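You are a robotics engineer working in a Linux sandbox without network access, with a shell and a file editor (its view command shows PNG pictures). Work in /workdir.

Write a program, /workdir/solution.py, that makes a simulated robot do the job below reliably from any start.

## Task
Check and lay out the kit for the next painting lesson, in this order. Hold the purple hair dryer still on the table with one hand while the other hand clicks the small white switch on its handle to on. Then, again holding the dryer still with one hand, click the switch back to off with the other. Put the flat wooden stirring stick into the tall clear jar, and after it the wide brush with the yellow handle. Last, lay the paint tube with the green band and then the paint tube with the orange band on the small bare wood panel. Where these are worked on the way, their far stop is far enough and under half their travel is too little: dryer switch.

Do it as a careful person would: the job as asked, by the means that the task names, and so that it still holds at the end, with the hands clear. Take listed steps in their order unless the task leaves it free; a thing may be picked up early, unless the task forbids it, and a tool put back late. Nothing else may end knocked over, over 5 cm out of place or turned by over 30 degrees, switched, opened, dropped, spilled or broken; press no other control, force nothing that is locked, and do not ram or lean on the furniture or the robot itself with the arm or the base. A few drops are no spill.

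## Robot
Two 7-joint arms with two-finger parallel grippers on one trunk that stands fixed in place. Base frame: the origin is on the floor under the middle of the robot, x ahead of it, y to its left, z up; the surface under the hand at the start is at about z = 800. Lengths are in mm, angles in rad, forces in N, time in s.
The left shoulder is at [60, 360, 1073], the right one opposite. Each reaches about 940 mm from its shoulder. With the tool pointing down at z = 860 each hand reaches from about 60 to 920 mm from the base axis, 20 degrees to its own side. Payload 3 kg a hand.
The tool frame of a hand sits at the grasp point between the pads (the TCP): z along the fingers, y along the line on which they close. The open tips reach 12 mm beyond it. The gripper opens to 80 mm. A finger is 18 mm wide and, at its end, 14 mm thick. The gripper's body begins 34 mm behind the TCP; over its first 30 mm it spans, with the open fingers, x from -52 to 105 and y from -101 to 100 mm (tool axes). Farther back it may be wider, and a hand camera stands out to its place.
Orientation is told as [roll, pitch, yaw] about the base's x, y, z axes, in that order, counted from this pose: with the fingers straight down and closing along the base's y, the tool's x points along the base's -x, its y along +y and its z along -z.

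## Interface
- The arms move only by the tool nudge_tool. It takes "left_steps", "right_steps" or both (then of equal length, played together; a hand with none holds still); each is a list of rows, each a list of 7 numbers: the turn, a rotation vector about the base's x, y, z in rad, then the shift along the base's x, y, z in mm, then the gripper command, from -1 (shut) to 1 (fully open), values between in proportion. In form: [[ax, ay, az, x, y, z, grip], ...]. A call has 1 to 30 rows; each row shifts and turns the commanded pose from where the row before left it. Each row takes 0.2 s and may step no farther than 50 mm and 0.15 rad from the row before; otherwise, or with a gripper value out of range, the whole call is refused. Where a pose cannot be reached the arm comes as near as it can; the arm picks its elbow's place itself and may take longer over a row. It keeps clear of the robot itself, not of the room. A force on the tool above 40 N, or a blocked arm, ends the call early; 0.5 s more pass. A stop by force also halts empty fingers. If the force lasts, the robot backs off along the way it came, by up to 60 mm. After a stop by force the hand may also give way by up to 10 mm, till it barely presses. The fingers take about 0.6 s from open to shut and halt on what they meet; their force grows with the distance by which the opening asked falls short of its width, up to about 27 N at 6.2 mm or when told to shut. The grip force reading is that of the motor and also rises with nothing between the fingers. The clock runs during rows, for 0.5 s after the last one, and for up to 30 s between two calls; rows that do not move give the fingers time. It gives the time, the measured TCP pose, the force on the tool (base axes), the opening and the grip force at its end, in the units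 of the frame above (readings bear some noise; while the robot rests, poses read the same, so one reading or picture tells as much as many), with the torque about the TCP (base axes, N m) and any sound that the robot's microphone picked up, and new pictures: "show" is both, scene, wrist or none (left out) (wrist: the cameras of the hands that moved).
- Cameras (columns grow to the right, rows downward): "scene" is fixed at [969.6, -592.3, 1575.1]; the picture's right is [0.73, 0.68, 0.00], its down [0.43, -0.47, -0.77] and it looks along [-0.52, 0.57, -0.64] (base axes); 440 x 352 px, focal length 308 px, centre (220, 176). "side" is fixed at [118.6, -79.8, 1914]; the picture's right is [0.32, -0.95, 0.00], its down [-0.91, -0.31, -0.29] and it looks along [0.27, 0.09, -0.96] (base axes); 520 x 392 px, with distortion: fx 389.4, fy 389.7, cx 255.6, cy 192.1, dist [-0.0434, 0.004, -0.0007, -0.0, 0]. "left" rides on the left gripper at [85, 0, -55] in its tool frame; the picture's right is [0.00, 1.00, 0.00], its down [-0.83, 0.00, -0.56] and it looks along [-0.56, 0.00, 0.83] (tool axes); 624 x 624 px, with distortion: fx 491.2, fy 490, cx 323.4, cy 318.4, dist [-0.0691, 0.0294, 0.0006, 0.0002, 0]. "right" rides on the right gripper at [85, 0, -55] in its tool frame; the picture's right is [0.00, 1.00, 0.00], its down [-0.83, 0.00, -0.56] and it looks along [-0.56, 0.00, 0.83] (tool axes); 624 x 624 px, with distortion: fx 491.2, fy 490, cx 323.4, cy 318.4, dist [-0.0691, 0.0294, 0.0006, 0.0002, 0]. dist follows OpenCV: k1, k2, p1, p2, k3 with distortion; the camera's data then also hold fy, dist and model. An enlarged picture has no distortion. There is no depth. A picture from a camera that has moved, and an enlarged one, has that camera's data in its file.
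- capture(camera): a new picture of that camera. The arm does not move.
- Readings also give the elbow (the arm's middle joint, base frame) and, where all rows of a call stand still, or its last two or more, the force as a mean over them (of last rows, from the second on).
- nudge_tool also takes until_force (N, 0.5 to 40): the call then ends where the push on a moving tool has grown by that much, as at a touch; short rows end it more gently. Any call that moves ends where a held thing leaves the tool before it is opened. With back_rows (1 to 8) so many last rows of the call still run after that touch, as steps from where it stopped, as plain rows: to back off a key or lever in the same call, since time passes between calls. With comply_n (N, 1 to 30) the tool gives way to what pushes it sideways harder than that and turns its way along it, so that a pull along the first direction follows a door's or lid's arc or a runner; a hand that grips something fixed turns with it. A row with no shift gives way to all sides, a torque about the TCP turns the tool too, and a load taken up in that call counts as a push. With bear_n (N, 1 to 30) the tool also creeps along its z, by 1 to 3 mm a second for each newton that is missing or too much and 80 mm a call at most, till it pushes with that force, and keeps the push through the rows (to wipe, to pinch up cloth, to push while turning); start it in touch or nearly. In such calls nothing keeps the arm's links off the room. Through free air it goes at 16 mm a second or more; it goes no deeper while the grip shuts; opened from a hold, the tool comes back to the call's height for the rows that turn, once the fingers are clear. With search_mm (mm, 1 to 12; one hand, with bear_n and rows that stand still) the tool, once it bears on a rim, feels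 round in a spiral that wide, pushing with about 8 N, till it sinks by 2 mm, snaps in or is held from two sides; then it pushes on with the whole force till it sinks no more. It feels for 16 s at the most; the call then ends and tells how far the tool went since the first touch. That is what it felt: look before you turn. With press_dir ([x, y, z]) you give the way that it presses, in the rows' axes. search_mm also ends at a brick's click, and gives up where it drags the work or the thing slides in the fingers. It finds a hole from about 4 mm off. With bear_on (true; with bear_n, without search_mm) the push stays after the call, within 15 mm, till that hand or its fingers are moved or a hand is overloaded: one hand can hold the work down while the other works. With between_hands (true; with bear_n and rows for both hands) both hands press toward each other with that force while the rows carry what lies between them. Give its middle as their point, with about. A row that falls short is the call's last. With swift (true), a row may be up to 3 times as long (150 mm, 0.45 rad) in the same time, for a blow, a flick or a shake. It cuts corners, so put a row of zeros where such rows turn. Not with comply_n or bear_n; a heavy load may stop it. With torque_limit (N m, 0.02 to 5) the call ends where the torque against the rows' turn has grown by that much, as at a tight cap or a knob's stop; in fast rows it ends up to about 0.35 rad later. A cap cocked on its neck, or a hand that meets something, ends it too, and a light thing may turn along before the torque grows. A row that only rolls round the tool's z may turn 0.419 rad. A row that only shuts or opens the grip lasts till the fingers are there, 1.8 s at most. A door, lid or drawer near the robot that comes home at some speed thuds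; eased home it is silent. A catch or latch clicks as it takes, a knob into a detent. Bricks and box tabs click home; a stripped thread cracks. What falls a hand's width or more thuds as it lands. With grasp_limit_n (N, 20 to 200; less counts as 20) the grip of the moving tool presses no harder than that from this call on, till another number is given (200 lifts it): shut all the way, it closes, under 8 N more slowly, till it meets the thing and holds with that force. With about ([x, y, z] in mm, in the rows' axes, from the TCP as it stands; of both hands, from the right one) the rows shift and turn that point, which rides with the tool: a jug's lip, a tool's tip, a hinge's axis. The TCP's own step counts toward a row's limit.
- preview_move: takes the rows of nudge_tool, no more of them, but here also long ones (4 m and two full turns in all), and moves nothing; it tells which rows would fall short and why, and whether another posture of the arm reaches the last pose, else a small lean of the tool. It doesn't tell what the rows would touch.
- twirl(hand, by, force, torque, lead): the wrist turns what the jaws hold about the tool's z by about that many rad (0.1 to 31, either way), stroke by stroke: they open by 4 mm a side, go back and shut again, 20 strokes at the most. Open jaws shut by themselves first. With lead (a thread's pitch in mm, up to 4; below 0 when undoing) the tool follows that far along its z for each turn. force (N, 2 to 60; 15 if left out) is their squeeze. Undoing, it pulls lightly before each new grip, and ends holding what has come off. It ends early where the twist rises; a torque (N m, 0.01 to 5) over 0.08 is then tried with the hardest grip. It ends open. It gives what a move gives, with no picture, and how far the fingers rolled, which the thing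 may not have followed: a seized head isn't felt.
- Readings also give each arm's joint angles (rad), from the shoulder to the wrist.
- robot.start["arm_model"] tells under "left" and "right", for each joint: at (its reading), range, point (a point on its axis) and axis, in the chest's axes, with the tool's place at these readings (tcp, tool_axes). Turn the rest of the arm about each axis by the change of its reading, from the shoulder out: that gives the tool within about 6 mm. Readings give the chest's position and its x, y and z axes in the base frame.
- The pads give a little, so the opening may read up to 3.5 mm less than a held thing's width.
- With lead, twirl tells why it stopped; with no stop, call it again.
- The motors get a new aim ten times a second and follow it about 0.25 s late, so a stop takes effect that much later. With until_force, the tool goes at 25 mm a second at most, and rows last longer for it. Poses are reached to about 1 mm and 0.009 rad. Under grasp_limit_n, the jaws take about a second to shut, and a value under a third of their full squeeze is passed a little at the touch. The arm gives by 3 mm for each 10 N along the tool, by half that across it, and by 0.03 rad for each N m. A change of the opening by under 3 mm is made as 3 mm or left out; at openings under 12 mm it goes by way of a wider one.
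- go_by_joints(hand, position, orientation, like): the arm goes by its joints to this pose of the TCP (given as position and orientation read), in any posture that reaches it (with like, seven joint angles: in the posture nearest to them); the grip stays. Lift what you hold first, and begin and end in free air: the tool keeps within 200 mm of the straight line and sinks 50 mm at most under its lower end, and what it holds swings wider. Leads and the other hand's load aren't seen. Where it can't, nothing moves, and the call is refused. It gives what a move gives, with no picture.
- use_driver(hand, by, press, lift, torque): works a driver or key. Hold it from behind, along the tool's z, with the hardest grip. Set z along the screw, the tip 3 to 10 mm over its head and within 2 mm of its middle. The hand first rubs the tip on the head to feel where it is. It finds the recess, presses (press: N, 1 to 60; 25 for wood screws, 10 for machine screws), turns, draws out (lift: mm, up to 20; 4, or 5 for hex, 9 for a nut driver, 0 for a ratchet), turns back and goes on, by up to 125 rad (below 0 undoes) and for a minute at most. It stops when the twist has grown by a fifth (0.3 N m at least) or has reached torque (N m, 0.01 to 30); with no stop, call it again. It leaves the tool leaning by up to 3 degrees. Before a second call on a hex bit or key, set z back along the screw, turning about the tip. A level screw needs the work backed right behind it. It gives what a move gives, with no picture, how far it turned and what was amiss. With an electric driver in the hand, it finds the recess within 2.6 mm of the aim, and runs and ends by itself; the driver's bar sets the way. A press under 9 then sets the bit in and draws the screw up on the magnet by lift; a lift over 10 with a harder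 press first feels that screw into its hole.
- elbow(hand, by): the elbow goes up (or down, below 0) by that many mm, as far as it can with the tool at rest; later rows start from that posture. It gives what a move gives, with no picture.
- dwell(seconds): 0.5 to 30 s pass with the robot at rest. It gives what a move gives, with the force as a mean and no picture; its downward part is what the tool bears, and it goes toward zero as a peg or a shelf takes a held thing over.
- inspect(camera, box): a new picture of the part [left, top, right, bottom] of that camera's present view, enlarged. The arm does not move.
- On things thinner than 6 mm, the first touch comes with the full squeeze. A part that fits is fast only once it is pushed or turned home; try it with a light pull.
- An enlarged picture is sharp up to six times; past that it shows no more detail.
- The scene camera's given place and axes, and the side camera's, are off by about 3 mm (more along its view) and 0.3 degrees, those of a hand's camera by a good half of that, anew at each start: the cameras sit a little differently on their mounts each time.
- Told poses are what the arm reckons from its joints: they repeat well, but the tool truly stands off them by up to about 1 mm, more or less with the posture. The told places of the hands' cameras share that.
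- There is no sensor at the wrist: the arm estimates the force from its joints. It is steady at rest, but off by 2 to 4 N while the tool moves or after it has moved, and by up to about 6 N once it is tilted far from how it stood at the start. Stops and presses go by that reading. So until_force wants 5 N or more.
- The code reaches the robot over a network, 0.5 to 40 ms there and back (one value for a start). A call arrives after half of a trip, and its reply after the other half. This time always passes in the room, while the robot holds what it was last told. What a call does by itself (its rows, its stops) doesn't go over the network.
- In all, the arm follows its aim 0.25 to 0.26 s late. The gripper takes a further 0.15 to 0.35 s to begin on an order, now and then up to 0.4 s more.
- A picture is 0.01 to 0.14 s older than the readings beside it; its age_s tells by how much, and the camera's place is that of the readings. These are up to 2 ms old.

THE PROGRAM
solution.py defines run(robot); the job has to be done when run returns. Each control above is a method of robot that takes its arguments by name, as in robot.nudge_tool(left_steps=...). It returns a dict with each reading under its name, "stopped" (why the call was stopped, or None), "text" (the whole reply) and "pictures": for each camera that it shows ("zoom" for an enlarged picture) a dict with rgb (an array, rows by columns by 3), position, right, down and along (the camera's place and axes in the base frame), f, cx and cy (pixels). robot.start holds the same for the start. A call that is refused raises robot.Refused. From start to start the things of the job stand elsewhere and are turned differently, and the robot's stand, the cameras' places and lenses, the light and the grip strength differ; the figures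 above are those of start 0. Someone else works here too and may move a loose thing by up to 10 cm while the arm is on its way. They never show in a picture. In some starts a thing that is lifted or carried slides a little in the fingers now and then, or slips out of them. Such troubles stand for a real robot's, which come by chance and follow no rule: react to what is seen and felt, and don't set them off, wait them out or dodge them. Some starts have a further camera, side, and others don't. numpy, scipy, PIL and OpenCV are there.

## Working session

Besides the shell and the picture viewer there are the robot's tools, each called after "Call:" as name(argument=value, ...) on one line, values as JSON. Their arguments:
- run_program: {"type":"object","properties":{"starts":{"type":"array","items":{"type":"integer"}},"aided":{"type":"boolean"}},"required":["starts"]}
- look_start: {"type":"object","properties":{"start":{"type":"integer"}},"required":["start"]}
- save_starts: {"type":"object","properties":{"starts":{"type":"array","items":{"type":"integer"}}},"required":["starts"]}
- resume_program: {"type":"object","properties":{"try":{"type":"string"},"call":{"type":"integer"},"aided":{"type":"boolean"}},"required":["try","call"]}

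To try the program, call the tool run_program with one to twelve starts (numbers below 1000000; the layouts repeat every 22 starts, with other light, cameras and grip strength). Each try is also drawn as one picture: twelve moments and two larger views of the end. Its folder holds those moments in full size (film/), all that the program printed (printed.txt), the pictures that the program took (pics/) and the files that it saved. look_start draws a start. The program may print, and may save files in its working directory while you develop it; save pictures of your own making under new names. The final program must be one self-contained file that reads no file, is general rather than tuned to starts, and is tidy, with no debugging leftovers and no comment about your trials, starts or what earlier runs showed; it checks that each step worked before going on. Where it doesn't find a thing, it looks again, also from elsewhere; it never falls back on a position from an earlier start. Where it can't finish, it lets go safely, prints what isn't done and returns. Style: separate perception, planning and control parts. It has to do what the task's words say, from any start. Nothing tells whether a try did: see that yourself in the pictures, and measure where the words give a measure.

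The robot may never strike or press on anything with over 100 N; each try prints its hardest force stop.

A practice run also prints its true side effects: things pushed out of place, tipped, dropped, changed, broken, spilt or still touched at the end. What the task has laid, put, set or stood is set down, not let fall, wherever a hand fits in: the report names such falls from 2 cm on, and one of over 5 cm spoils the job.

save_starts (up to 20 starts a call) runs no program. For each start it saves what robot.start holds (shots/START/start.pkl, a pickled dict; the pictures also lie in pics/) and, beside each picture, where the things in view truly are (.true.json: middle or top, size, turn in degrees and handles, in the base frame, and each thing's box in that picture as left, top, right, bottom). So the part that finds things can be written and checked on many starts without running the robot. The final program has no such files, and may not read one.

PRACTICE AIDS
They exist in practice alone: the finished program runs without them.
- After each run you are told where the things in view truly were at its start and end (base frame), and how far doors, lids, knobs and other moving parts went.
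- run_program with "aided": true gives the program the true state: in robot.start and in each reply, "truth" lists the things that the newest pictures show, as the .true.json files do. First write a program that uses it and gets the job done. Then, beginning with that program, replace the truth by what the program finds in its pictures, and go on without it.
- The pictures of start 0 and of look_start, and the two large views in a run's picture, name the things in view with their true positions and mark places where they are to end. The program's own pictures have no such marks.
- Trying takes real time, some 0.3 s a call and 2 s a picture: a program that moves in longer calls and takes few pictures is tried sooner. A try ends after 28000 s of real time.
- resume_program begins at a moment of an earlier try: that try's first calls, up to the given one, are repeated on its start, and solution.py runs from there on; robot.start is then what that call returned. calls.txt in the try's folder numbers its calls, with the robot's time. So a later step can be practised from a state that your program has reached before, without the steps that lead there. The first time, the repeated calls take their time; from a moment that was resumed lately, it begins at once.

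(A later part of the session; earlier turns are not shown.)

View /workdir/tmp/m1.png

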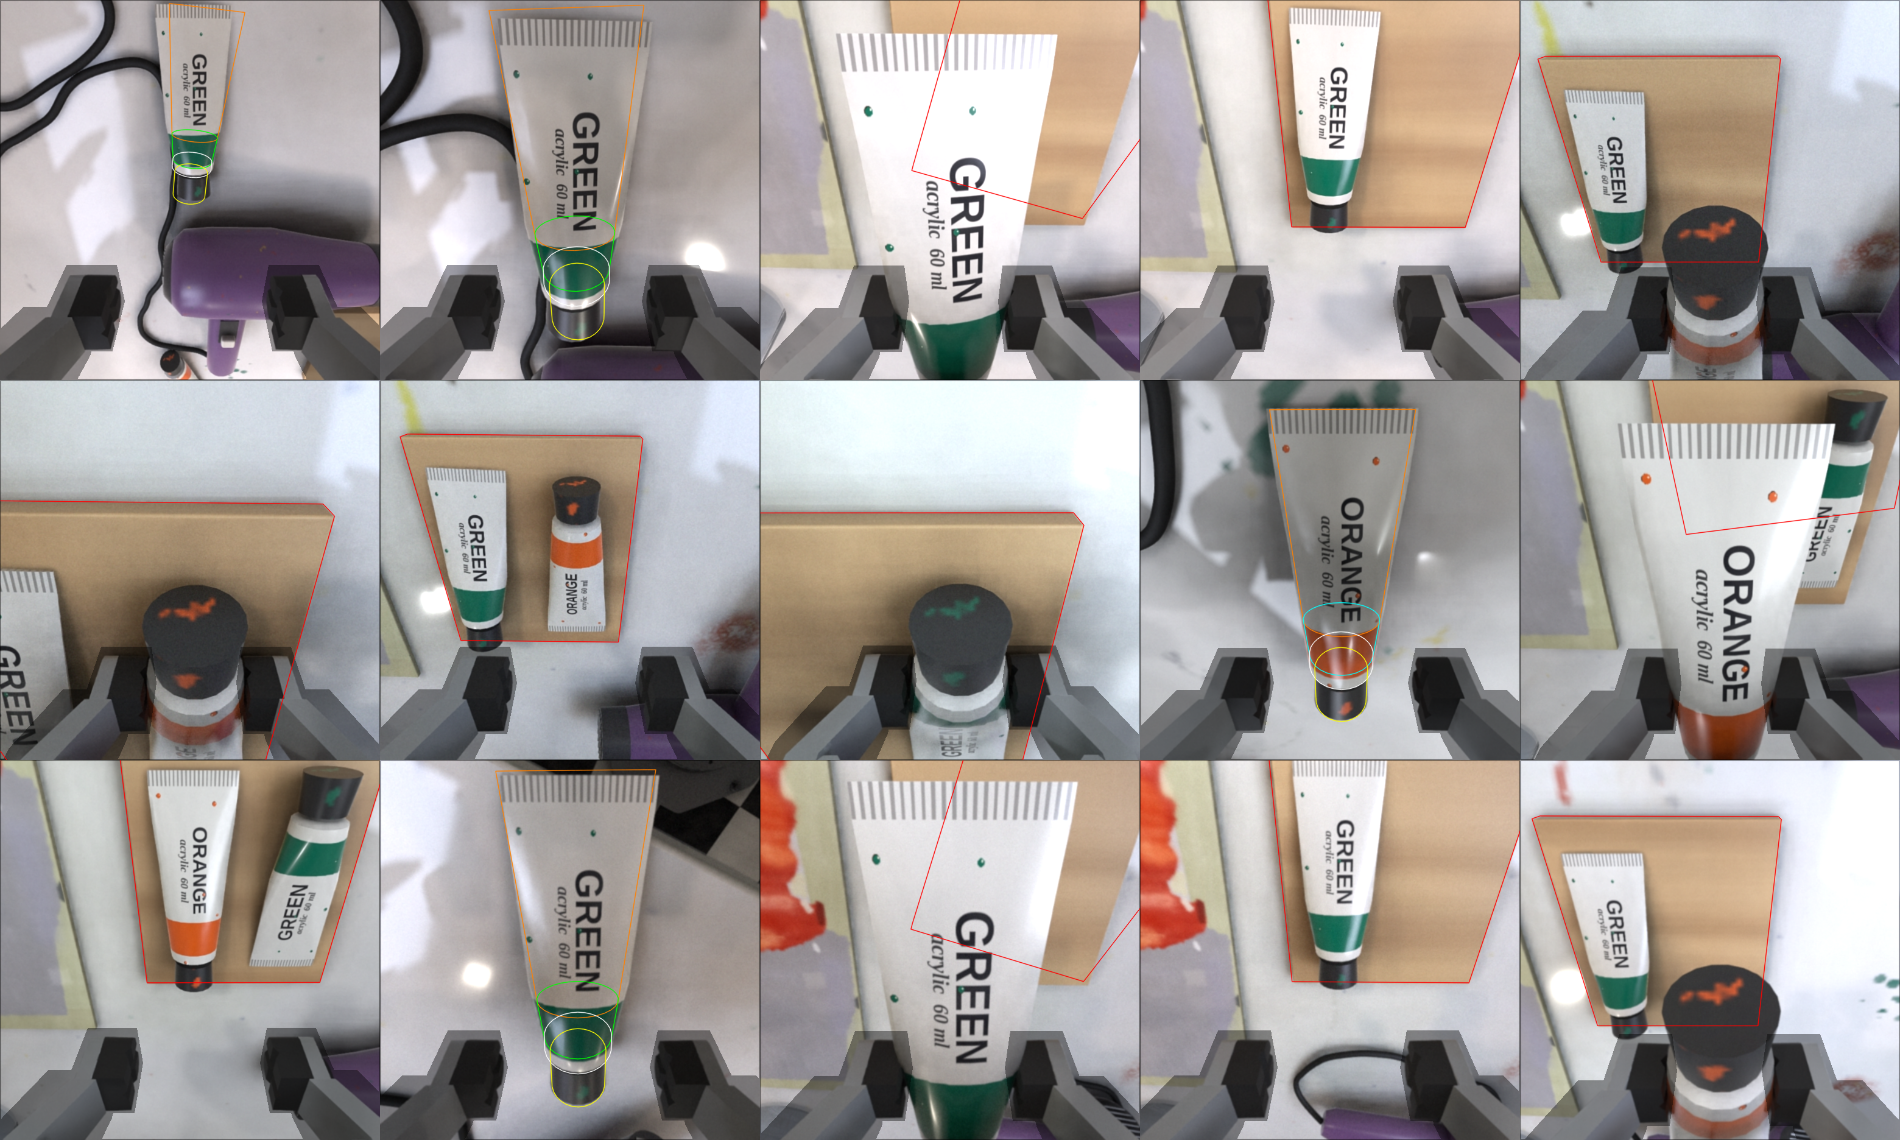

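```bash
cd /workdir && ls -la . src dev && wc -l src/* && cat src/a1_head.py src/a2_parts.py src/b0_world.py
```

```text
.:
total 84
drwxr-xr-x 10 agent agent  4096 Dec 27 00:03 .
drwxr-xr-x 22 root  root   4096 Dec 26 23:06 ..
drwxr-xr-x  2 agent agent  4096 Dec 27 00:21 dev
drwxr-xr-x  2 agent agent  4096 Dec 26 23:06 pics
drwxr-xr-x 23 agent agent  4096 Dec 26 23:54 runs
drwxr-xr-x 42 agent agent  4096 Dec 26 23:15 shots
-rw-r--r--  1 agent agent 42910 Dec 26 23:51 solution.py
drwxr-xr-x  2 agent agent  4096 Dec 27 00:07 src
drwxr-xr-x  2 agent agent  4096 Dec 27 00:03 src_v1
drwxr-xr-x  3 agent agent  4096 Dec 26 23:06 start0
drwxr-xr-x  2 agent agent  4096 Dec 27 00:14 tmp

dev:
total 18392
drwxr-xr-x  2 agent agent    4096 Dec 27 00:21 .
drwxr-xr-x 10 agent agent    4096 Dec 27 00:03 ..
-rw-r--r--  1 agent agent    1677 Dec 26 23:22 base.py
-rw-r--r--  1 agent agent     923 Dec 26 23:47 common.py
-rw-r--r--  1 agent agent    2221 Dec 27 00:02 data.py
-rw-r--r--  1 agent agent    6415 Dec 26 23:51 job1.py
-rw-r--r--  1 agent agent    1631 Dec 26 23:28 kin0.py
-rw-r--r--  1 agent agent 3183103 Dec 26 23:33 m.png
-rw-r--r--  1 agent agent     678 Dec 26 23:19 mont.py
-rw-r--r--  1 agent agent    7436 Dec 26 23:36 o1.txt
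-rw-r--r--  1 agent agent    7661 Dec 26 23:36 o2.txt
-rw-r--r--  1 agent agent 3550976 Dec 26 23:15 scene0.png
-rw-r--r--  1 agent agent 3729060 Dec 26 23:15 scene1.png
-rw-r--r--  1 agent agent    3350 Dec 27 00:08 shape.py
-rw-r--r--  1 agent agent 4080693 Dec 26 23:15 side0.png
-rw-r--r--  1 agent agent 4189136 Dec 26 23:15 side1.png
-rw-r--r--  1 agent agent    1047 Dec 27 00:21 t_close.py
-rw-r--r--  1 agent agent     640 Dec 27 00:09 t_find.py
-rw-r--r--  1 agent agent    1079 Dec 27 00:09 t_find2.py
-rw-r--r--  1 agent agent     937 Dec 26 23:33 t_model.py
-rw-r--r--  1 agent agent    1658 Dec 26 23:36 t_plan.py
-rw-r--r--  1 agent agent    1401 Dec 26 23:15 tab.py
-rw-r--r--  1 agent agent     448 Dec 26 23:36 truthlib.py
-rw-r--r--  1 agent agent    2810 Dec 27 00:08 vis.py

src:
total 76
drwxr-xr-x  2 agent agent  4096 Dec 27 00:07 .
drwxr-xr-x 10 agent agent  4096 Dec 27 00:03 ..
-rw-r--r--  1 agent agent  5215 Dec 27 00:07 a1_head.py
-rw-r--r--  1 agent agent  3671 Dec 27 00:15 a2_parts.py
-rw-r--r--  1 agent agent   575 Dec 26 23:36 b0_world.py
-rw-r--r--  1 agent agent 12655 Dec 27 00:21 b1_view.py
-rw-r--r--  1 agent agent  1078 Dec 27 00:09 b2_find.py
-rw-r--r--  1 agent agent 11114 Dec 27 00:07 c_plan.py
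-rw-r--r--  1 agent agent 16267 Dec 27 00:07 d_task.py
-rw-r--r--  1 agent agent  2785 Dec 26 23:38 e_ctrl.py
  140 src/a1_head.py
   75 src/a2_parts.py
   20 src/b0_world.py
  231 src/b1_view.py
   32 src/b2_find.py
  197 src/c_plan.py
  296 src/d_task.py
   65 src/e_ctrl.py
 1056 total
"""Check the hair dryer and lay out the painting kit with a two-armed robot.

Lengths are in mm, angles in rad, places in the robot's base frame.
The parts are: geometry, the things' shapes, perception, planning, control, and the job itself.
"""
import itertools
from dataclasses import dataclass, replace

import cv2
import numpy as np
from scipy import ndimage, optimize
from scipy.spatial.transform import Rotation

HANDS = ("left", "right")
TABLE = 800.0
UP = np.array([0.0, 0.0, 1.0])


class Trouble(Exception):
    """A step could not be carried out."""


# ======================================================================================
# Geometry
# ======================================================================================

TOOL_DOWN = np.diag([-1.0, 1.0, -1.0])
NO_BALLS = np.zeros((0, 4))


def unit(vector):
    return np.asarray(vector, float) / np.linalg.norm(vector)


def heading(angle):
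    return np.array([np.cos(angle), np.sin(angle), 0.0])


def turn(axis, angle):
    return Rotation.from_rotvec(unit(axis) * angle).as_matrix()


def other(hand):
    return HANDS[1 - HANDS.index(hand)]


@dataclass(frozen=True)
class Pose:
    """A frame: its origin, and its axes as the columns of a matrix."""
    at: np.ndarray
    axes: np.ndarray

    @staticmethod
    def flat(at, angle):
        return Pose(np.array(at, float), turn(UP, angle))

    @property
    def yaw(self):
        return float(np.arctan2(self.axes[1, 0], self.axes[0, 0]))

    def __matmul__(self, inner):
        return Pose(self.at + self.axes @ inner.at, self.axes @ inner.axes)

    def inverse(self):
        return Pose(-self.axes.T @ self.at, self.axes.T)

    def shifted(self, by):
        return Pose(self.at + by, self.axes)

    def apply(self, points):
        return np.asarray(points, float) @ self.axes.T + self.at

    def carry(self, balls):
        """Moves balls (rows of x, y, z, radius) from this frame into the outer one."""
        return np.column_stack([self.apply(balls[:, :3]), balls[:, 3]])

    def angle_to(self, goal):
        return float(Rotation.from_matrix(goal.axes @ self.axes.T).magnitude())


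def tool_axes(pitch, side=1, roll=0.0):
    """Axes of a tool that reaches down and closes along y.

    Its fingers lean by pitch toward +x and by roll about x; its camera is on the given side of x.
    """
    z = np.array([np.sin(pitch), 0.0, -np.cos(pitch)])
    x = side * np.array([np.cos(pitch), 0.0, np.sin(pitch)])
    return turn([1, 0, 0], roll) @ np.column_stack([x, np.cross(z, x), z])


def chain(start, end, count):
    """A row of balls, given the first and the last as x, y, z, radius."""
    return np.linspace(np.array(start, float), np.array(end, float), count)


def ring(radius, height, count):
    angles = np.linspace(0, 2 * np.pi, count, endpoint=False)
    return np.column_stack([radius * np.cos(angles), radius * np.sin(angles), np.full(count, float(height))])


# ======================================================================================
# The things' shapes. Each has its own frame, with the origin on the table and z up.
# ======================================================================================

DRYER, STICK, BRUSH, JAR, PANEL = "hair dryer", "stirring stick", "brush", "jar", "wood panel"
GREEN, ORANGE = "green paint tube", "orange paint tube"

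# Dryer: the origin is under the crossing of the two axes; x runs along the handle, y to the nozzle.
DRYER_AXIS = 35.0
BARREL_PROFILE = ([-52, -42, 34, 112, 130], [25, 35, 35, 24.7, 23])
HANDLE_END = 155.0
KNOB_OFF, KNOB_TRAVEL, KNOB_TOP = 68.5, 13.0, 59.0
# Stick, brush (x toward the bristles), tube (x toward the cap), panel: origin under the middle.
LENGTH = {STICK: 150.0, BRUSH: 200.0, GREEN: 118.0, ORANGE: 118.0}
AXIS_HEIGHT = {STICK: 1.5, BRUSH: 4.5, GREEN: 11.0, ORANGE: 11.0}
PANEL_SIZE = (152.0, 127.0, 9.0)
JAR_RADIUS, JAR_FOOT, JAR_HEIGHT, JAR_FLOOR = 48.5, 43.0, 170.0, 5.0


def barrel_radius(along):
    return np.interp(along, *BARREL_PROFILE)


JAR_RIM = np.column_stack([ring(JAR_RADIUS - 2, JAR_HEIGHT - 2, 64), np.full(64, 2.5)])
TUBE_BALLS = np.vstack([chain([-52, -15, 2, 7], [0, -6, 9, 11], 5), chain([-52, 15, 2, 7], [0, 6, 9, 11], 5),
                        chain([12, 0, 11, 16], [48, 0, 15, 13], 4)])
BALLS = {
    DRYER: np.vstack([[[0, y, DRYER_AXIS, barrel_radius(y) + 0.5] for y in range(-26, 115, 14)],
                      [[x, 122, DRYER_AXIS + z, 9] for x, z, _ in ring(15, 0, 8)],
                      chain([45, 0, DRYER_AXIS, 17], [142, 0, DRYER_AXIS, 15], 8)]),
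    STICK: np.vstack([chain([-72, y, 0, 4], [72, y, 0, 4], 14) for y in (-5, 5)]),
    BRUSH: np.vstack([chain([-97, 0, 4, 4], [45, 0, 5, 6], 15)]
                     + [chain([60, y / 2, 4, 7], [94, y, 4, 7], 4) for y in (-8, 8)]),
    GREEN: TUBE_BALLS,
    ORANGE: TUBE_BALLS,
    PANEL: np.array([[x, y, 0, 11] for x in np.linspace(-68, 68, 8) for y in (-55, 55)]
                    + [[x, y, 0, 11] for x in (-68, 68) for y in np.linspace(-36, 36, 5)], float),
    JAR: np.vstack([chain([0, 0, 30, JAR_FOOT + 4], [0, 0, 125, JAR_RADIUS + 2], 5),
                    np.column_stack([ring(JAR_RADIUS - 15, JAR_HEIGHT - 13, 16), np.full(16, 18.0)])]),
}


@dataclass(frozen=True)
class Part:
    """A convex piece of a thing, as the cameras see it. A part with no paint only hides others."""
    paint: str
    points: np.ndarray
    on_top: int = 0


def box(low, high):
    return np.array(list(itertools.product(*zip(low, high))), float)


def lathe(*sections):
    """Points round an x axis; each section is x, half width, half thickness and the height of its middle."""
    angles = np.linspace(0, 2 * np.pi, 28, endpoint=False)
    return np.array([[x, wide * np.cos(angle), height + thick * np.sin(angle)]
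                     for x, wide, thick, height in sections for angle in angles])


def rod(height, *sections):
    return lathe(*[(x, radius, radius, height) for x, radius in sections])


def tube_parts(paint):
    tail, band, shoulder, neck = (-59, 21.5, 0.8, 2), (14.2, 15.4, 10, 12.4), (31.4, 13.6, 12, 14.7), (37, 13.8, 13.8, 15.4)
    return [Part("pale", lathe(tail, band)), Part(paint, lathe(band, shoulder)), Part("", lathe(shoulder, neck)),
            Part("dark", lathe((40.3, 11.7, 11.7, 15.9), (58.6, 11.8, 11.8, 18.3)))]


ACROSS = Pose.flat([0, 0, 0], np.pi / 2)
PLATE = box([47.2, -8, 49.4], [78.2, 8, 50.4])
PARTS = {
    DRYER: [Part("purple", ACROSS.apply(rod(DRYER_AXIS, (-48, 26), (-38, 35), (32, 35), (108.7, 23.2)))),
            Part("", ACROSS.apply(rod(DRYER_AXIS, (108.7, 23.2), (130, 23)))),
            Part("", ACROSS.apply(rod(DRYER_AXIS, (-48, 26), (-54, 18)))),
            Part("purple", rod(DRYER_AXIS, (28, 18), (146, 14.6), (155, 10.7))),
            Part("", PLATE, on_top=1)],
    STICK: [Part("wood", box([-75.2, -8, 0], [75.2, 8, 2.5]))],
    BRUSH: [Part("yellow", rod(5.2, (-98.6, 2.5), (-50, 4.1), (0, 4.8), (36, 4))),
            Part("", lathe((36, 4, 4, 5.2), (74, 13.8, 4, 5))),
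            Part("wood", lathe((74, 13.8, 4, 5), (99.4, 14.8, 3, 5)))],
    GREEN: tube_parts("green"),
    ORANGE: tube_parts("orange"),
    PANEL: [Part("wood", box([-75.7, -63.4, 1], [75.7, 63.4, 9.3]))],
}
SIGHT_HEIGHT = {DRYER: 35.0, STICK: 2.0, BRUSH: 4.5, GREEN: 15.0, ORANGE: 15.0, PANEL: 7.0}
# Paints: hue (middle and half width, in degrees), and the ranges of saturation and of brightness against the table.
PAINTS = {"purple": ((-107, 32), (0.16, 2), (0.08, 3)), "wood": ((9, 13), (0.2, 0.75), (0.2, 3)),
          "yellow": ((18, 9), (0.52, 3), (0.2, 3)), "green": ((136, 18), (0.25, 3), (0.08, 3)),
          "orange": ((-12, 14), (0.45, 3), (0.3, 3)), "dark": (None, (-1, 0.55), (-1, 0.44)),
          "pale": (None, (-1, 0.2), (0.58, 9)), "pad": (None, (-1, 3), (-1, 0.58))}
WEIGHTS = {"dark": 0.7, "yellow": 2.5, "pale": 0.7}
# The part of the table on which the things are sought.
REACH = (np.array([180.0, -560.0]), np.array([980.0, 620.0]))

# The hand: its camera's frame (right, down, along) in the tool frame, and how far the fingertips reach.
CAMERA_PITCH = 0.5975
MOUNT = Pose(np.array([85.0, 0.0, -55.0]), turn([0, 1, 0], -CAMERA_PITCH) @ turn(UP, np.pi / 2))
TIP = 11.5


def pad_parts(opening):
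    outline = [(8.5, -5.8), (8.5, 8), (7.5, 10.3), (5, TIP)]
    return [Part("pad", np.array([[flip * x, side * (opening / 2 + y), z] for x, z in outline for flip in (-1, 1)
                                  for y in (0.2, 9.3)])) for side in (-1, 1)]


def finger_blocks(opening):
    """Convex pieces that cover the fingers in their own camera's picture, with a margin."""
    half = opening / 2
    return [np.vstack([box([-9.5, side * (half + inner), low], [9.5, side * (half + inner + 16.5), high])
                       for inner, low, high in pieces])
            for side in (-1, 1) for pieces in (((-0.8, -6.5, 12),), ((6, -8, -4), (13, -36, -20)))]


class World:
    """What is known of where the things are."""

    def __init__(self):
        self.places = {}
        self.in_jar = {}

    def balls(self, name):
        return self.places[name].carry(BALLS[name])

    def inside(self, name):
        return np.vstack([NO_BALLS, *self.in_jar.values()])

    def lies_on_panel(self, name):
        if name not in self.places or PANEL not in self.places:
            return False
        at = (self.places[PANEL].inverse() @ self.places[name]).at
        return bool((np.abs(at[:2]) < np.array(PANEL_SIZE[:2]) / 2).all())
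```

```bash
cd /workdir && cat src/b1_view.py src/b2_find.py
```

```text
# ======================================================================================
# Perception: pictures, colours, and fitting shapes to them
# ======================================================================================

def step(values, middle, width):
    return 0.5 + 0.5 * np.tanh((values - middle) / width)


class View:
    """One picture, freed of distortion and colour cast, with the place of its camera."""

    def __init__(self, picture, camera):
        self.at, self.axes = camera.at, camera.axes
        self.focal = np.array([picture["f"], picture.get("fy", picture["f"])])
        self.centre = np.array([picture["cx"], picture["cy"]])
        rgb = np.ascontiguousarray(picture["rgb"], np.uint8)
        if picture.get("dist") is not None:
            lens = np.array([[self.focal[0], 0, self.centre[0]], [0, self.focal[1], self.centre[1]], [0, 0, 1]])
            rgb = cv2.undistort(rgb, lens, np.array(picture["dist"], float))
        self.rgb = cv2.GaussianBlur(rgb.astype(np.float32), (0, 0), 0.6) + 3
        self.clear = np.zeros(rgb.shape[:2], np.uint8)
        self.clear[2:-2, 2:-2] = 1
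        self.maps = {}

    def project(self, points):
        """The pixels of points, and their depths."""
        local = (np.asarray(points, float) - self.at) @ self.axes
        return local[..., :2] / np.maximum(local[..., 2:], 5.0) * self.focal + self.centre, local[..., 2]

    def on_plane(self, pixels, height):
        """The points at a given height that the pixels show."""
        flat = (np.asarray(pixels, float) - self.centre) / self.focal
        rays = np.concatenate([flat, np.ones_like(flat[..., :1])], -1) @ self.axes.T
        return self.at + rays * (height - self.at[2]) / np.minimum(rays[..., 2:], -1e-3)

    def sample(self, image, points):
        """The picture's values at points; zero where they are hidden or out of view."""
        pixels, depth = self.project(points)
        pixels = np.where(depth[..., None] > 20, pixels, -9).astype(np.float32).reshape(-1, 2)
        values = ndimage.map_coordinates(image * self.clear, pixels.T[::-1], np.float32, order=1)
        return values.reshape(depth.shape)

    def outline(self, points):
        """The convex outline of points in the picture."""
        pixels = self.project(points)[0]
        return pixels[cv2.convexHull(pixels.astype(np.float32), returnPoints=False)[:, 0]]

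    def region(self, points):
        mask = np.zeros(self.clear.shape, np.uint8)
        cv2.fillConvexPoly(mask, np.round(np.clip(self.outline(points), -9000, 9000)).astype(np.int32), 1)
        return mask.astype(bool)

    def hide_balls(self, balls):
        pixels, depths = self.project(balls[:, :3])
        for pixel, depth, radius in zip(pixels, depths, balls[:, 3]):
            if depth > radius + 20 and np.abs(pixel).max() < 5000:
                cv2.circle(self.clear, tuple(map(int, pixel)), int(self.focal[0] * radius / depth), 0, -1)

    def table_colour(self):
        """The colour of the bare table in this picture, if enough of it shows."""
        rows, columns = np.nonzero(self.clear[::6, ::6])
        points = self.on_plane(np.column_stack([columns, rows]) * 6, TABLE)
        colours = self.rgb[::6, ::6][rows, columns][((points[:, :2] > REACH[0]) & (points[:, :2] < REACH[1])).all(1)]
        colours = colours[(np.ptp(colours, axis=1) < 0.3 * colours.max(1)) & (colours.max(1) < 250)]
        if len(colours) < 800:
            return None
        colours = colours[colours[:, 1] > 0.6 * np.percentile(colours[:, 1], 85)]
        return np.median(colours / colours[:, 1:2], 0) * np.median(colours[:, 1])

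    def balance(self, white):
        """Works out hue, saturation and brightness against the table's white."""
        red, green, blue = np.moveaxis(np.log(self.rgb / np.float32(white)), 2, 0)
        warm, leafy = red - blue, (2 * green - red - blue) / np.sqrt(3)
        self.hue = np.degrees(np.arctan2(leafy, warm))
        self.saturation = np.hypot(warm, leafy)
        self.brightness = np.exp(np.maximum(np.maximum(red, green), blue))

    def paint(self, name):
        """For each pixel, how well its colour agrees with a paint, from 0 to 1."""
        if name not in self.maps:
            hue, saturation, brightness = PAINTS[name]
            agreement = np.ones_like(self.hue)
            if hue:
                agreement *= step(hue[1] - np.abs((self.hue - hue[0] + 180) % 360 - 180), 0, 2.5)
            for values, (low, high) in ((self.saturation, saturation), (self.brightness, brightness)):
                agreement *= step(values, low, 0.01 + 0.12 * abs(low)) * step(high - values, 0, 0.01 + 0.1 * high)
            self.maps[name] = agreement.astype(np.float32)
        return self.maps[name]

    def blurred(self, name, width):
        clear = self.clear.astype(np.float32)
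        return cv2.GaussianBlur(self.paint(name) * clear, (0, 0), width) / (cv2.GaussianBlur(clear, (0, 0), width) + 1e-3)


def depths_inside(view, parts, pose, pixels):
    """For each part, from the farthest to the nearest: its paint, and how deep the pixels lie within its outline."""
    placed = [(pose.apply(part.points), part) for part in parts]
    placed.sort(key=lambda item: (item[1].on_top, -np.linalg.norm(item[0] - view.at, axis=1).min()))
    for points, part in placed:
        outline = view.outline(points)
        edges = np.roll(outline, -1, 0) - outline
        normals = edges[:, ::-1] * [-1, 1] / (np.linalg.norm(edges, axis=1, keepdims=True) + 1e-9)
        yield part.paint, (pixels @ normals.T - (outline * normals).sum(1)).min(1)


def render(view, parts, pose, pixels, softness):
    """How much of each pixel each paint covers, with soft edges."""
    covers = {part.paint: np.zeros(len(pixels)) for part in parts if part.paint}
    for paint, depth in depths_inside(view, parts, pose, pixels):
        cover = step(depth, 0, softness)
        for name, so_far in covers.items():
            so_far += cover * ((name == paint) - so_far)
    return covers


def pixels_per_mm(view, parts, pose):
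    middle = pose.apply(np.vstack([part.points for part in parts if part.paint]).mean(0))
    return view.focal[0] / max(np.linalg.norm(middle - view.at), 60.0)


def fit(views, parts, place, count, blurs=(4.0, 1.6, 0.6)):
    """Adjusts count numbers, each worth about a mm, until the parts at place(numbers) cover their paints."""
    numbers = np.zeros(count)
    for blur in blurs:
        targets = []
        for view in views:
            pose = place(numbers)
            width = max(0.8, blur * pixels_per_mm(view, parts, pose))
            band = np.zeros(view.clear.shape, np.uint8)
            outlines = [np.clip(view.outline(pose.apply(part.points)), -9000, 9000).astype(np.int32)
                        for part in parts if part.paint]
            cv2.polylines(band, outlines, True, 1, int(5 * width + 4))
            rows, columns = np.nonzero(band & view.clear)
            chosen = np.random.default_rng(0).permutation(len(rows))[:1800]
            rows, columns = rows[chosen], columns[chosen]
            seen = {part.paint: view.blurred(part.paint, width)[rows, columns] for part in parts if part.paint}
            targets.append((view, np.column_stack([columns, rows]).astype(float), seen, 1.25 * width + 0.3))

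        def misfit(trial):
            errors = [0.01 * trial]
            for view, pixels, seen, softness in targets:
                errors += [cover * (1 - seen[paint]) if paint == "pale" else cover - seen[paint]
                           for paint, cover in render(view, parts, place(trial), pixels, softness).items()]
            return np.concatenate(errors)

        def slopes(trial):
            here = misfit(trial)
            return np.column_stack([(misfit(trial + 0.05 * row) - here) / 0.05 for row in np.eye(count)])

        numbers = optimize.least_squares(misfit, numbers, slopes, max_nfev=12, ftol=1e-3, x_scale=4 * blur).x
    return numbers


def agreement(view, parts, pose):
    """How well the picture bears out the parts at this pose (1 at best), and how much of them is in view.

    A paint has to fill its parts and to be absent round them, except for pale, which the table has too.
    """
    scale = pixels_per_mm(view, parts, pose)
    corners = view.project(pose.apply(np.vstack([part.points for part in parts if part.paint])))[0]
    low, high = np.clip(corners.min(0) - 7 * scale, -700, 1300), np.clip(corners.max(0) + 7 * scale, -700, 1300)
    spacing = max(1, int(np.sqrt(np.prod(high - low) / 14000)))
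    columns, rows = np.meshgrid(*(np.arange(int(a), int(b) + 1, spacing) for a, b in zip(low, high)))
    within = (columns >= 0) & (columns < view.clear.shape[1]) & (rows >= 0) & (rows < view.clear.shape[0])
    index = (np.where(within, rows, 0), np.where(within, columns, 0))
    clear = view.clear[index] > 0
    results = []
    for paint, cover in render(view, parts, pose, np.column_stack([columns.ravel(), rows.ravel()]), 0.5).items():
        cover, seen = cover.reshape(rows.shape) > 0.5, view.paint(paint)[index]
        margin = max(0.7 * scale, 1.2) / spacing
        inside, apart = ndimage.distance_transform_edt(cover) > margin, ndimage.distance_transform_edt(~cover)
        around = (apart > 2 * margin) & (apart < 6 * scale / spacing)
        share = min((zone & clear).sum() / max(zone.sum(), 1) for zone in (inside, around))
        score = 0.0
        if share > 0:
            filled = seen[inside & clear].mean()
            score = min(1.0, 3 * filled - 1.5) if paint == "pale" else filled - seen[around & clear].mean()
        results.append((WEIGHTS.get(paint, 1.0), share, score))
    weights, shares, scores = np.array(results).T
    if not shares.any():
        return 0.0, 0.0
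    quality = np.exp(np.average(np.log(np.maximum(scores, 0.02)), weights=weights * shares))
    return float(quality), float(np.average(shares, weights=weights))


def top_map(view, height, spacing):
    """The points, at a height, of a grid over that part of the table which is in view."""
    rows, columns = view.clear.shape
    corners = view.on_plane([[0, 0], [columns, 0], [0, rows], [columns, rows]], height)[:, :2]
    low, high = np.clip(corners.min(0), *REACH), np.clip(corners.max(0), *REACH)
    x, y = np.meshgrid(*(np.arange(a - 40, b + 40, spacing) for a, b in zip(low, high)))
    return np.stack([x, y, np.full_like(x, height)], -1)


def peaks(score, count, apart):
    """The indices of the highest local peaks."""
    found = np.argwhere(score == ndimage.maximum_filter(score, apart, mode="wrap"))
    return [tuple(index) for index in found[np.argsort(-score[tuple(found.T)])[:count]]]


def candidates(view, name, floor, count=4, spacing=2.5):
    """Rough places of a lying thing: where its pattern of paints, seen from above, matches best."""
    parts = [part for part in PARTS[name] if part.paint]
    grid = top_map(view, floor + SIGHT_HEIGHT[name], spacing)
    clear = view.sample(np.ones(view.clear.shape), grid)
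    maps = {part.paint: view.sample(view.paint(part.paint), grid) - (0.8 if part.paint == "pale" else 0.3) * clear
            for part in parts}
    middle = np.r_[next(part for part in parts if part.paint != "pale").points.mean(0)[:2], 0]
    half = int(max(np.linalg.norm((part.points - middle)[:, :2], axis=1).max() for part in parts) / spacing) + 5
    yaws = np.radians(np.arange(0, 180 if name in (STICK, PANEL) else 360, 6))
    scores = np.zeros((len(yaws), *clear.shape), np.float32)
    for score, yaw in zip(scores, yaws):
        for paint, seen in maps.items():
            shape = np.zeros((2 * half + 1,) * 2, np.uint8)
            for part in parts:
                if part.paint == paint:
                    corners = ((part.points - middle) @ turn(UP, yaw).T)[:, :2] / spacing + half
                    cv2.fillConvexPoly(shape, cv2.convexHull(np.round(corners * 8).astype(np.int32)), 1, shift=3)
            around = cv2.dilate(shape, np.ones((7, 7))) - cv2.dilate(shape, np.ones((3, 3)))
            pattern = np.float32(shape / shape.sum() - (paint != "pale") * around / around.sum())
            score += WEIGHTS.get(paint, 1.0) * cv2.filter2D(seen, -1, pattern, borderType=cv2.BORDER_CONSTANT)
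    least = 0.25 * sum(WEIGHTS.get(paint, 1.0) for paint in maps if paint != "pale")
    return [Pose.flat([*grid[index[1:]][:2], floor], yaws[index[0]]) @ Pose.flat(-middle, 0)
            for index in peaks(scores, count, (11, 13, 13)) if scores[index] > least]


def nudged(pose):
    """Places near a pose, by two shifts and a turn on the level."""
    return lambda numbers: pose @ Pose.flat([numbers[0], numbers[1], 0], numbers[2] / 60)


def mount_error(picture, views, opening):
    """How far a hand's camera sits off its told place, in its own axes, from where its views show the finger pads."""
    view = View(picture, MOUNT)
    view.maps["pad"] = np.min([each.paint("pad") for each in views], 0)
    parts = pad_parts(opening)

    def place(numbers):
        return Pose(-MOUNT.axes @ numbers, np.eye(3))

    error = fit([view], parts, place, 3, blurs=(2.5, 1.0, 0.3))
    return error if agreement(view, parts, place(error))[0] > 0.5 and np.abs(error).max() < 8 else np.zeros(3)


@dataclass(frozen=True)
class Sighting:
    """Where a thing was seen, how well the picture agreed, and how much of the thing it showed."""
    pose: Pose
    quality: float
    share: float

    @property
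    def weight(self):
        return self.quality * np.sqrt(self.share)


def sight_at(view, name, guess):
    """Fits a lying thing to the picture, starting from a guess."""
    place = nudged(guess)
    pose = place(fit([view], PARTS[name], place, 3))
    return Sighting(pose, *agreement(view, PARTS[name], pose))
```

```bash
cd /workdir && cat src/c_plan.py
```

```text
# ======================================================================================
# Planning: the arms' model
# ======================================================================================

# The hand in its tool frame: boxes (middle, half sizes), and balls for the other arm to keep off.
HAND_BOXES = np.array([[0, 0, -52, 20, 102, 18], [0, 0, -89, 26, 102, 19], [-40, 0, -63, 12, 18, 19],
                       [91, 0, -65, 17, 14, 16], [52, 0, -83, 26, 6, 14]], float)
HAND_BALLS = np.vstack([chain([0, -84, -52, 24], [0, 84, -52, 24], 9), chain([0, -78, -84, 30], [0, 78, -84, 30], 7),
                        [[-38, 0, -63, 27], [91, 0, -65, 22], [55, 0, -83, 16]]])
WRIST_BALLS = np.array([[0, 0, -125, 47], [0, 0, -165, 48], [0, 0, -205, 48], [0, 0, -245, 48],
                        [-45, -45, -128, 28], [-45, 45, -128, 28]], float)
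JOINT_MARGIN = 0.22
TRUNK_BALLS = np.vstack([chain([-105, 0, 760, 45], [-105, 0, 1700, 45], 16)]
                        + [chain([60, y, 800, 100], [60, y, 990, 75], 3) for y in (-360, 360)])
# The arms stay within this span of y, clear of what stands or hangs beside the work place.
WORK_SPAN = (-540.0, 680.0)


def finger_boxes(opening):
    half = opening / 2
    return np.array([box for side in (-1, 1) for box in (
        [0, side * (half + 7.5), 2, 9, 7.5, 9.5], [0, side * (half + 15), -14, 10, 10, 7],
        [0, side * (half + 20), -27, 11, 8, 7])], float)


def tip_drop(axes, opening):
    """How far the lowest point of the fingers lies under the TCP."""
    corner = 3.0
    up = axes[2]
    return (9 - corner) * abs(up[0]) + (TIP - corner) * abs(up[2]) + corner + (opening / 2 + 14) * abs(up[1])


def box_gaps(boxes, at, axes, balls):
    """For each of many tool poses, the least distance from the boxes to any ball."""
    if not len(balls):
        return np.full(len(at), np.inf)
    local = ((balls[None, :, :3] - at[:, None]) @ axes).astype(np.float32)
    least = np.full(len(at), np.inf)
    for box in boxes.astype(np.float32):
        outside = np.maximum(np.abs(local - box[:3]) - box[3:], 0)
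        gaps = np.sqrt(np.einsum("nmk,nmk->nm", outside, outside)) - balls[:, 3]
        least = np.minimum(least, gaps.min(1))
    return least


def box_extent(boxes, at, axes, index):
    """For each of many tool poses, the least and the greatest coordinate that the boxes reach."""
    row = axes[:, index]
    middle, half = at[:, index, None] + row @ boxes[:, :3].T, np.abs(row) @ boxes[:, 3:].T
    return (middle - half).min(1), (middle + half).max(1)


def ball_gaps(centres, radii, balls):
    """For each of many sets of balls, the least distance to any of the given balls."""
    if not len(balls) or not len(radii):
        return np.full(len(centres), np.inf)
    squares = (centres ** 2).sum(2)[..., None] + (balls[:, :3] ** 2).sum(1) - 2 * centres @ balls[:, :3].T
    return (np.sqrt(np.maximum(squares, 0)) - balls[:, 3] - radii[:, None]).min((1, 2))


class Arm:
    """Kinematics and bulk of one arm. Joint angles come as rows, many postures at once."""

    def __init__(self, model, chest):
        self.zero = np.array(model["at"])
        self.low, self.high = np.array(model["range"]).T
        self.points = chest.apply(model["point"])
        self.axes = np.array([chest.axes @ unit(axis) for axis in model["axis"]])
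        self.tool = chest @ Pose(np.array(model["tcp"]), Rotation.from_matrix(np.array(model["tool_axes"]).T).as_matrix())
        self.inward = -np.sign(self.points[0, 1])
        self.skews = [np.cross(np.eye(3), axis) for axis in self.axes]

    def forward(self, joints):
        """The TCP, the tool's axes, and each joint's point and axis."""
        joints = np.atleast_2d(joints)
        rotation, shift = np.tile(np.eye(3), (len(joints), 1, 1)), np.zeros((len(joints), 3))
        points, axes = [], []
        for point, axis, skew, angle in zip(self.points, self.axes, self.skews, (joints - self.zero).T):
            points.append(rotation @ point + shift)
            axes.append(rotation @ axis)
            angle = angle[:, None, None]
            rotation = rotation @ (np.eye(3) + np.sin(angle) * skew + (1 - np.cos(angle)) * (skew @ skew))
            shift = points[-1] - rotation @ point
        return rotation @ self.tool.at + shift, rotation @ self.tool.axes, np.stack(points, 1), np.stack(axes, 1)

    def pose(self, joints):
        at, axes, _, _ = self.forward(joints)
        return Pose(at[0], axes[0])

    def solve(self, joints, at, axes, rounds, spread=0.0):
        """Moves the postures onto the tool poses by least joint steps; spread eases them off the limits."""
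        for done in range(rounds + 1):
            now_at, now_axes, points, lines = self.forward(joints)
            error = np.hstack([(at - now_at) / 400,
                               Rotation.from_matrix(axes @ now_axes.transpose(0, 2, 1)).as_rotvec()])
            size = np.linalg.norm(error, axis=1, keepdims=True)
            if done == rounds:
                return joints, size[:, 0] < 0.003
            error *= np.minimum(1, 0.5 / (size + 1e-9))
            jacobian = np.concatenate([np.cross(lines, now_at[:, None] - points) / 400, lines], 2)
            ease = np.maximum(0, self.low + 0.55 - joints) - np.maximum(0, joints - self.high + 0.55)
            ease *= spread * (done < rounds - 4)
            error -= np.einsum("njk,nj->nk", jacobian, ease)
            gram = jacobian.transpose(0, 2, 1) @ jacobian + (2e-4 + 0.02 * np.minimum(size, 0.5))[..., None] * np.eye(6)
            joints = joints + ease + (jacobian @ np.linalg.solve(gram, error[..., None]))[..., 0]
            joints = np.clip(joints, self.low + 0.02, self.high - 0.02)

    def reach(self, at, axes, swivel):
        """Elbow-up postures for the tool poses, with the elbow swung aside by about swivel."""
        offset = at - 200 * axes[:, :, 2] - self.points[0]
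        joints = np.tile([0.0, 0.2, 0.0, 2.0, 0.0, 1.0, 0.0], (len(at), 1))
        joints[:, 0] = np.arctan2(offset[:, 1], np.maximum(offset[:, 0], 60)) * np.sign(self.axes[0, 2]) - swivel
        joints[:, 2] = swivel
        _, now_axes, _, lines = self.forward(joints)
        twist = np.arctan2(np.einsum("nk,nk->n", np.cross(now_axes[:, :, 1], axes[:, :, 1]), lines[:, 6]),
                           np.einsum("nk,nk->n", now_axes[:, :, 1], axes[:, :, 1]))
        middle = (self.low[6] + self.high[6]) / 2
        joints[:, 6] = np.clip((twist - middle + np.pi) % (2 * np.pi) - np.pi + middle, self.low[6], self.high[6])
        return self.solve(joints, at, axes, 22, spread=0.6)

    def strain(self, joints):
        """How awkward each posture is: near a limit, stretched out, or twisted."""
        margin = np.minimum(joints - self.low, self.high - joints)
        cost = 12 * (np.maximum(0, 0.5 - margin) ** 2).sum(1) + 8 * np.maximum(0, 1.0 - joints[:, 3]) ** 2
        cost += 0.25 * joints[:, 2] ** 2 + 0.1 * joints[:, 4] ** 2 + 0.5 * np.maximum(0, np.abs(joints[:, 0]) - 1.3) ** 2
        return np.where((margin.min(1) < JOINT_MARGIN) | (joints[:, 3] < 0.65), np.inf, cost)

    def links(self, joints):
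        """The tool poses, and balls round the links from the shoulder to the wrist."""
        at, axes, points, lines = self.forward(joints)
        shoulder, bend, elbow, wrist = points[:, 0], points[:, 2], points[:, 3], points[:, 4]
        back = lines[:, 4] * np.sign(np.einsum("nk,nk->n", lines[:, 4], elbow - wrist))[:, None]
        aside = self.inward * lines[:, 5]
        balls = [(shoulder + side * lines[:, 1], 62) for side in (-70, 70)]
        balls += [(shoulder + (bend - shoulder) * part, 62) for part in (0.4, 0.6, 0.8)]
        balls += [(elbow + side * lines[:, 3], 58) for side in (-55, 55)]
        balls += [(wrist + along * back + side * aside, radius) for along, side, radius in (
            (320, 0, 62), (270, 0, 60), (220, 5, 58), (170, 55, 42), (120, 82, 36), (70, 92, 36),
            (0, 80, 54), (0, 35, 54), (0, -5, 54))]
        balls += [((wrist + at - 207 * axes[:, :, 2]) / 2, 50)]
        balls += [(at + axes @ ball[:3], ball[3]) for ball in WRIST_BALLS]
        return at, axes, np.stack([centre for centre, _ in balls], 1), np.array([radius for _, radius in balls], float)

    def bulk(self, joints, opening=80.0):
        """Balls round the whole arm in one posture, as an obstacle for the other arm."""
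        at, axes, centres, radii = self.links(joints)
        fingers = np.column_stack([finger_boxes(opening)[:, :3], np.full(6, 13.0)])
        return np.vstack([np.column_stack([centres[0], radii]),
                          Pose(at[0], axes[0]).carry(np.vstack([HAND_BALLS, fingers]))])

    def room(self, joints, scene):
        """How much farther than needed each posture keeps from all that it must not touch."""
        at, axes, centres, radii = self.links(joints)
        fingers = finger_boxes(scene.opening)
        hand = np.vstack([HAND_BOXES, fingers])
        body = np.vstack([TRUNK_BALLS, [[*self.points[0], 125]]])
        heights = np.where(centres[..., 0] + radii > 150, centres[..., 2] - radii - TABLE, np.inf)
        sides = np.minimum(centres[:, 2:, 1] - radii[2:] - WORK_SPAN[0], WORK_SPAN[1] - centres[:, 2:, 1] - radii[2:])
        right_end, left_end = box_extent(hand, at, axes, 1)
        gaps = [heights.min(1) - 22, sides.min(1), right_end - WORK_SPAN[0], WORK_SPAN[1] - left_end,
                ball_gaps(centres, radii, np.vstack([scene.things, scene.tall])) - 22,
                ball_gaps(centres, radii, scene.partner) - 25,
                ball_gaps(centres[:, 13:], radii[13:], body) - 20,
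                ball_gaps(centres[:, 2:13], radii[2:13], TRUNK_BALLS[:16]) - 20,
                box_gaps(hand, at, axes, body) - 25,
                box_gaps(hand, at, axes, scene.partner) - 14,
                box_gaps(hand, at, axes, scene.tall) - 12,
                3 * (box_extent(HAND_BOXES, at, axes, 2)[0] - TABLE - 5),
                3 * (box_gaps(HAND_BOXES, at, axes, np.vstack([scene.things, scene.target])) - 3),
                5 * (box_gaps(fingers, at, axes, scene.things) - 1.5)]
        forearm = centres[:, 7:16]
        for ball in HAND_BALLS[[0, 8, 9, 15, 17]]:
            apart = np.linalg.norm(forearm - (at + axes @ ball[:3])[:, None], axis=2) - radii[7:16] - ball[3]
            gaps.append(2 * (apart.min(1) - 8))
        if len(scene.load):
            load = at[:, None] + scene.load[:, :3] @ axes.transpose(0, 2, 1)
            gaps.append(ball_gaps(load, scene.load[:, 3], np.vstack([scene.things, scene.tall, scene.partner, body])) - 15)
            gaps.append(load[..., 2].min(1) - TABLE - 30)
        return np.min(gaps, 0)


@dataclass(frozen=True)
class Scene:
    """What one arm has to keep clear of, as balls, and what its hand is like meanwhile."""
    things: np.ndarray
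    tall: np.ndarray
    partner: np.ndarray
    target: np.ndarray = None
    load: np.ndarray = None
    opening: float = 80.0

    def __post_init__(self):
        for name in ("target", "load"):
            if getattr(self, name) is None:
                object.__setattr__(self, name, NO_BALLS)
```

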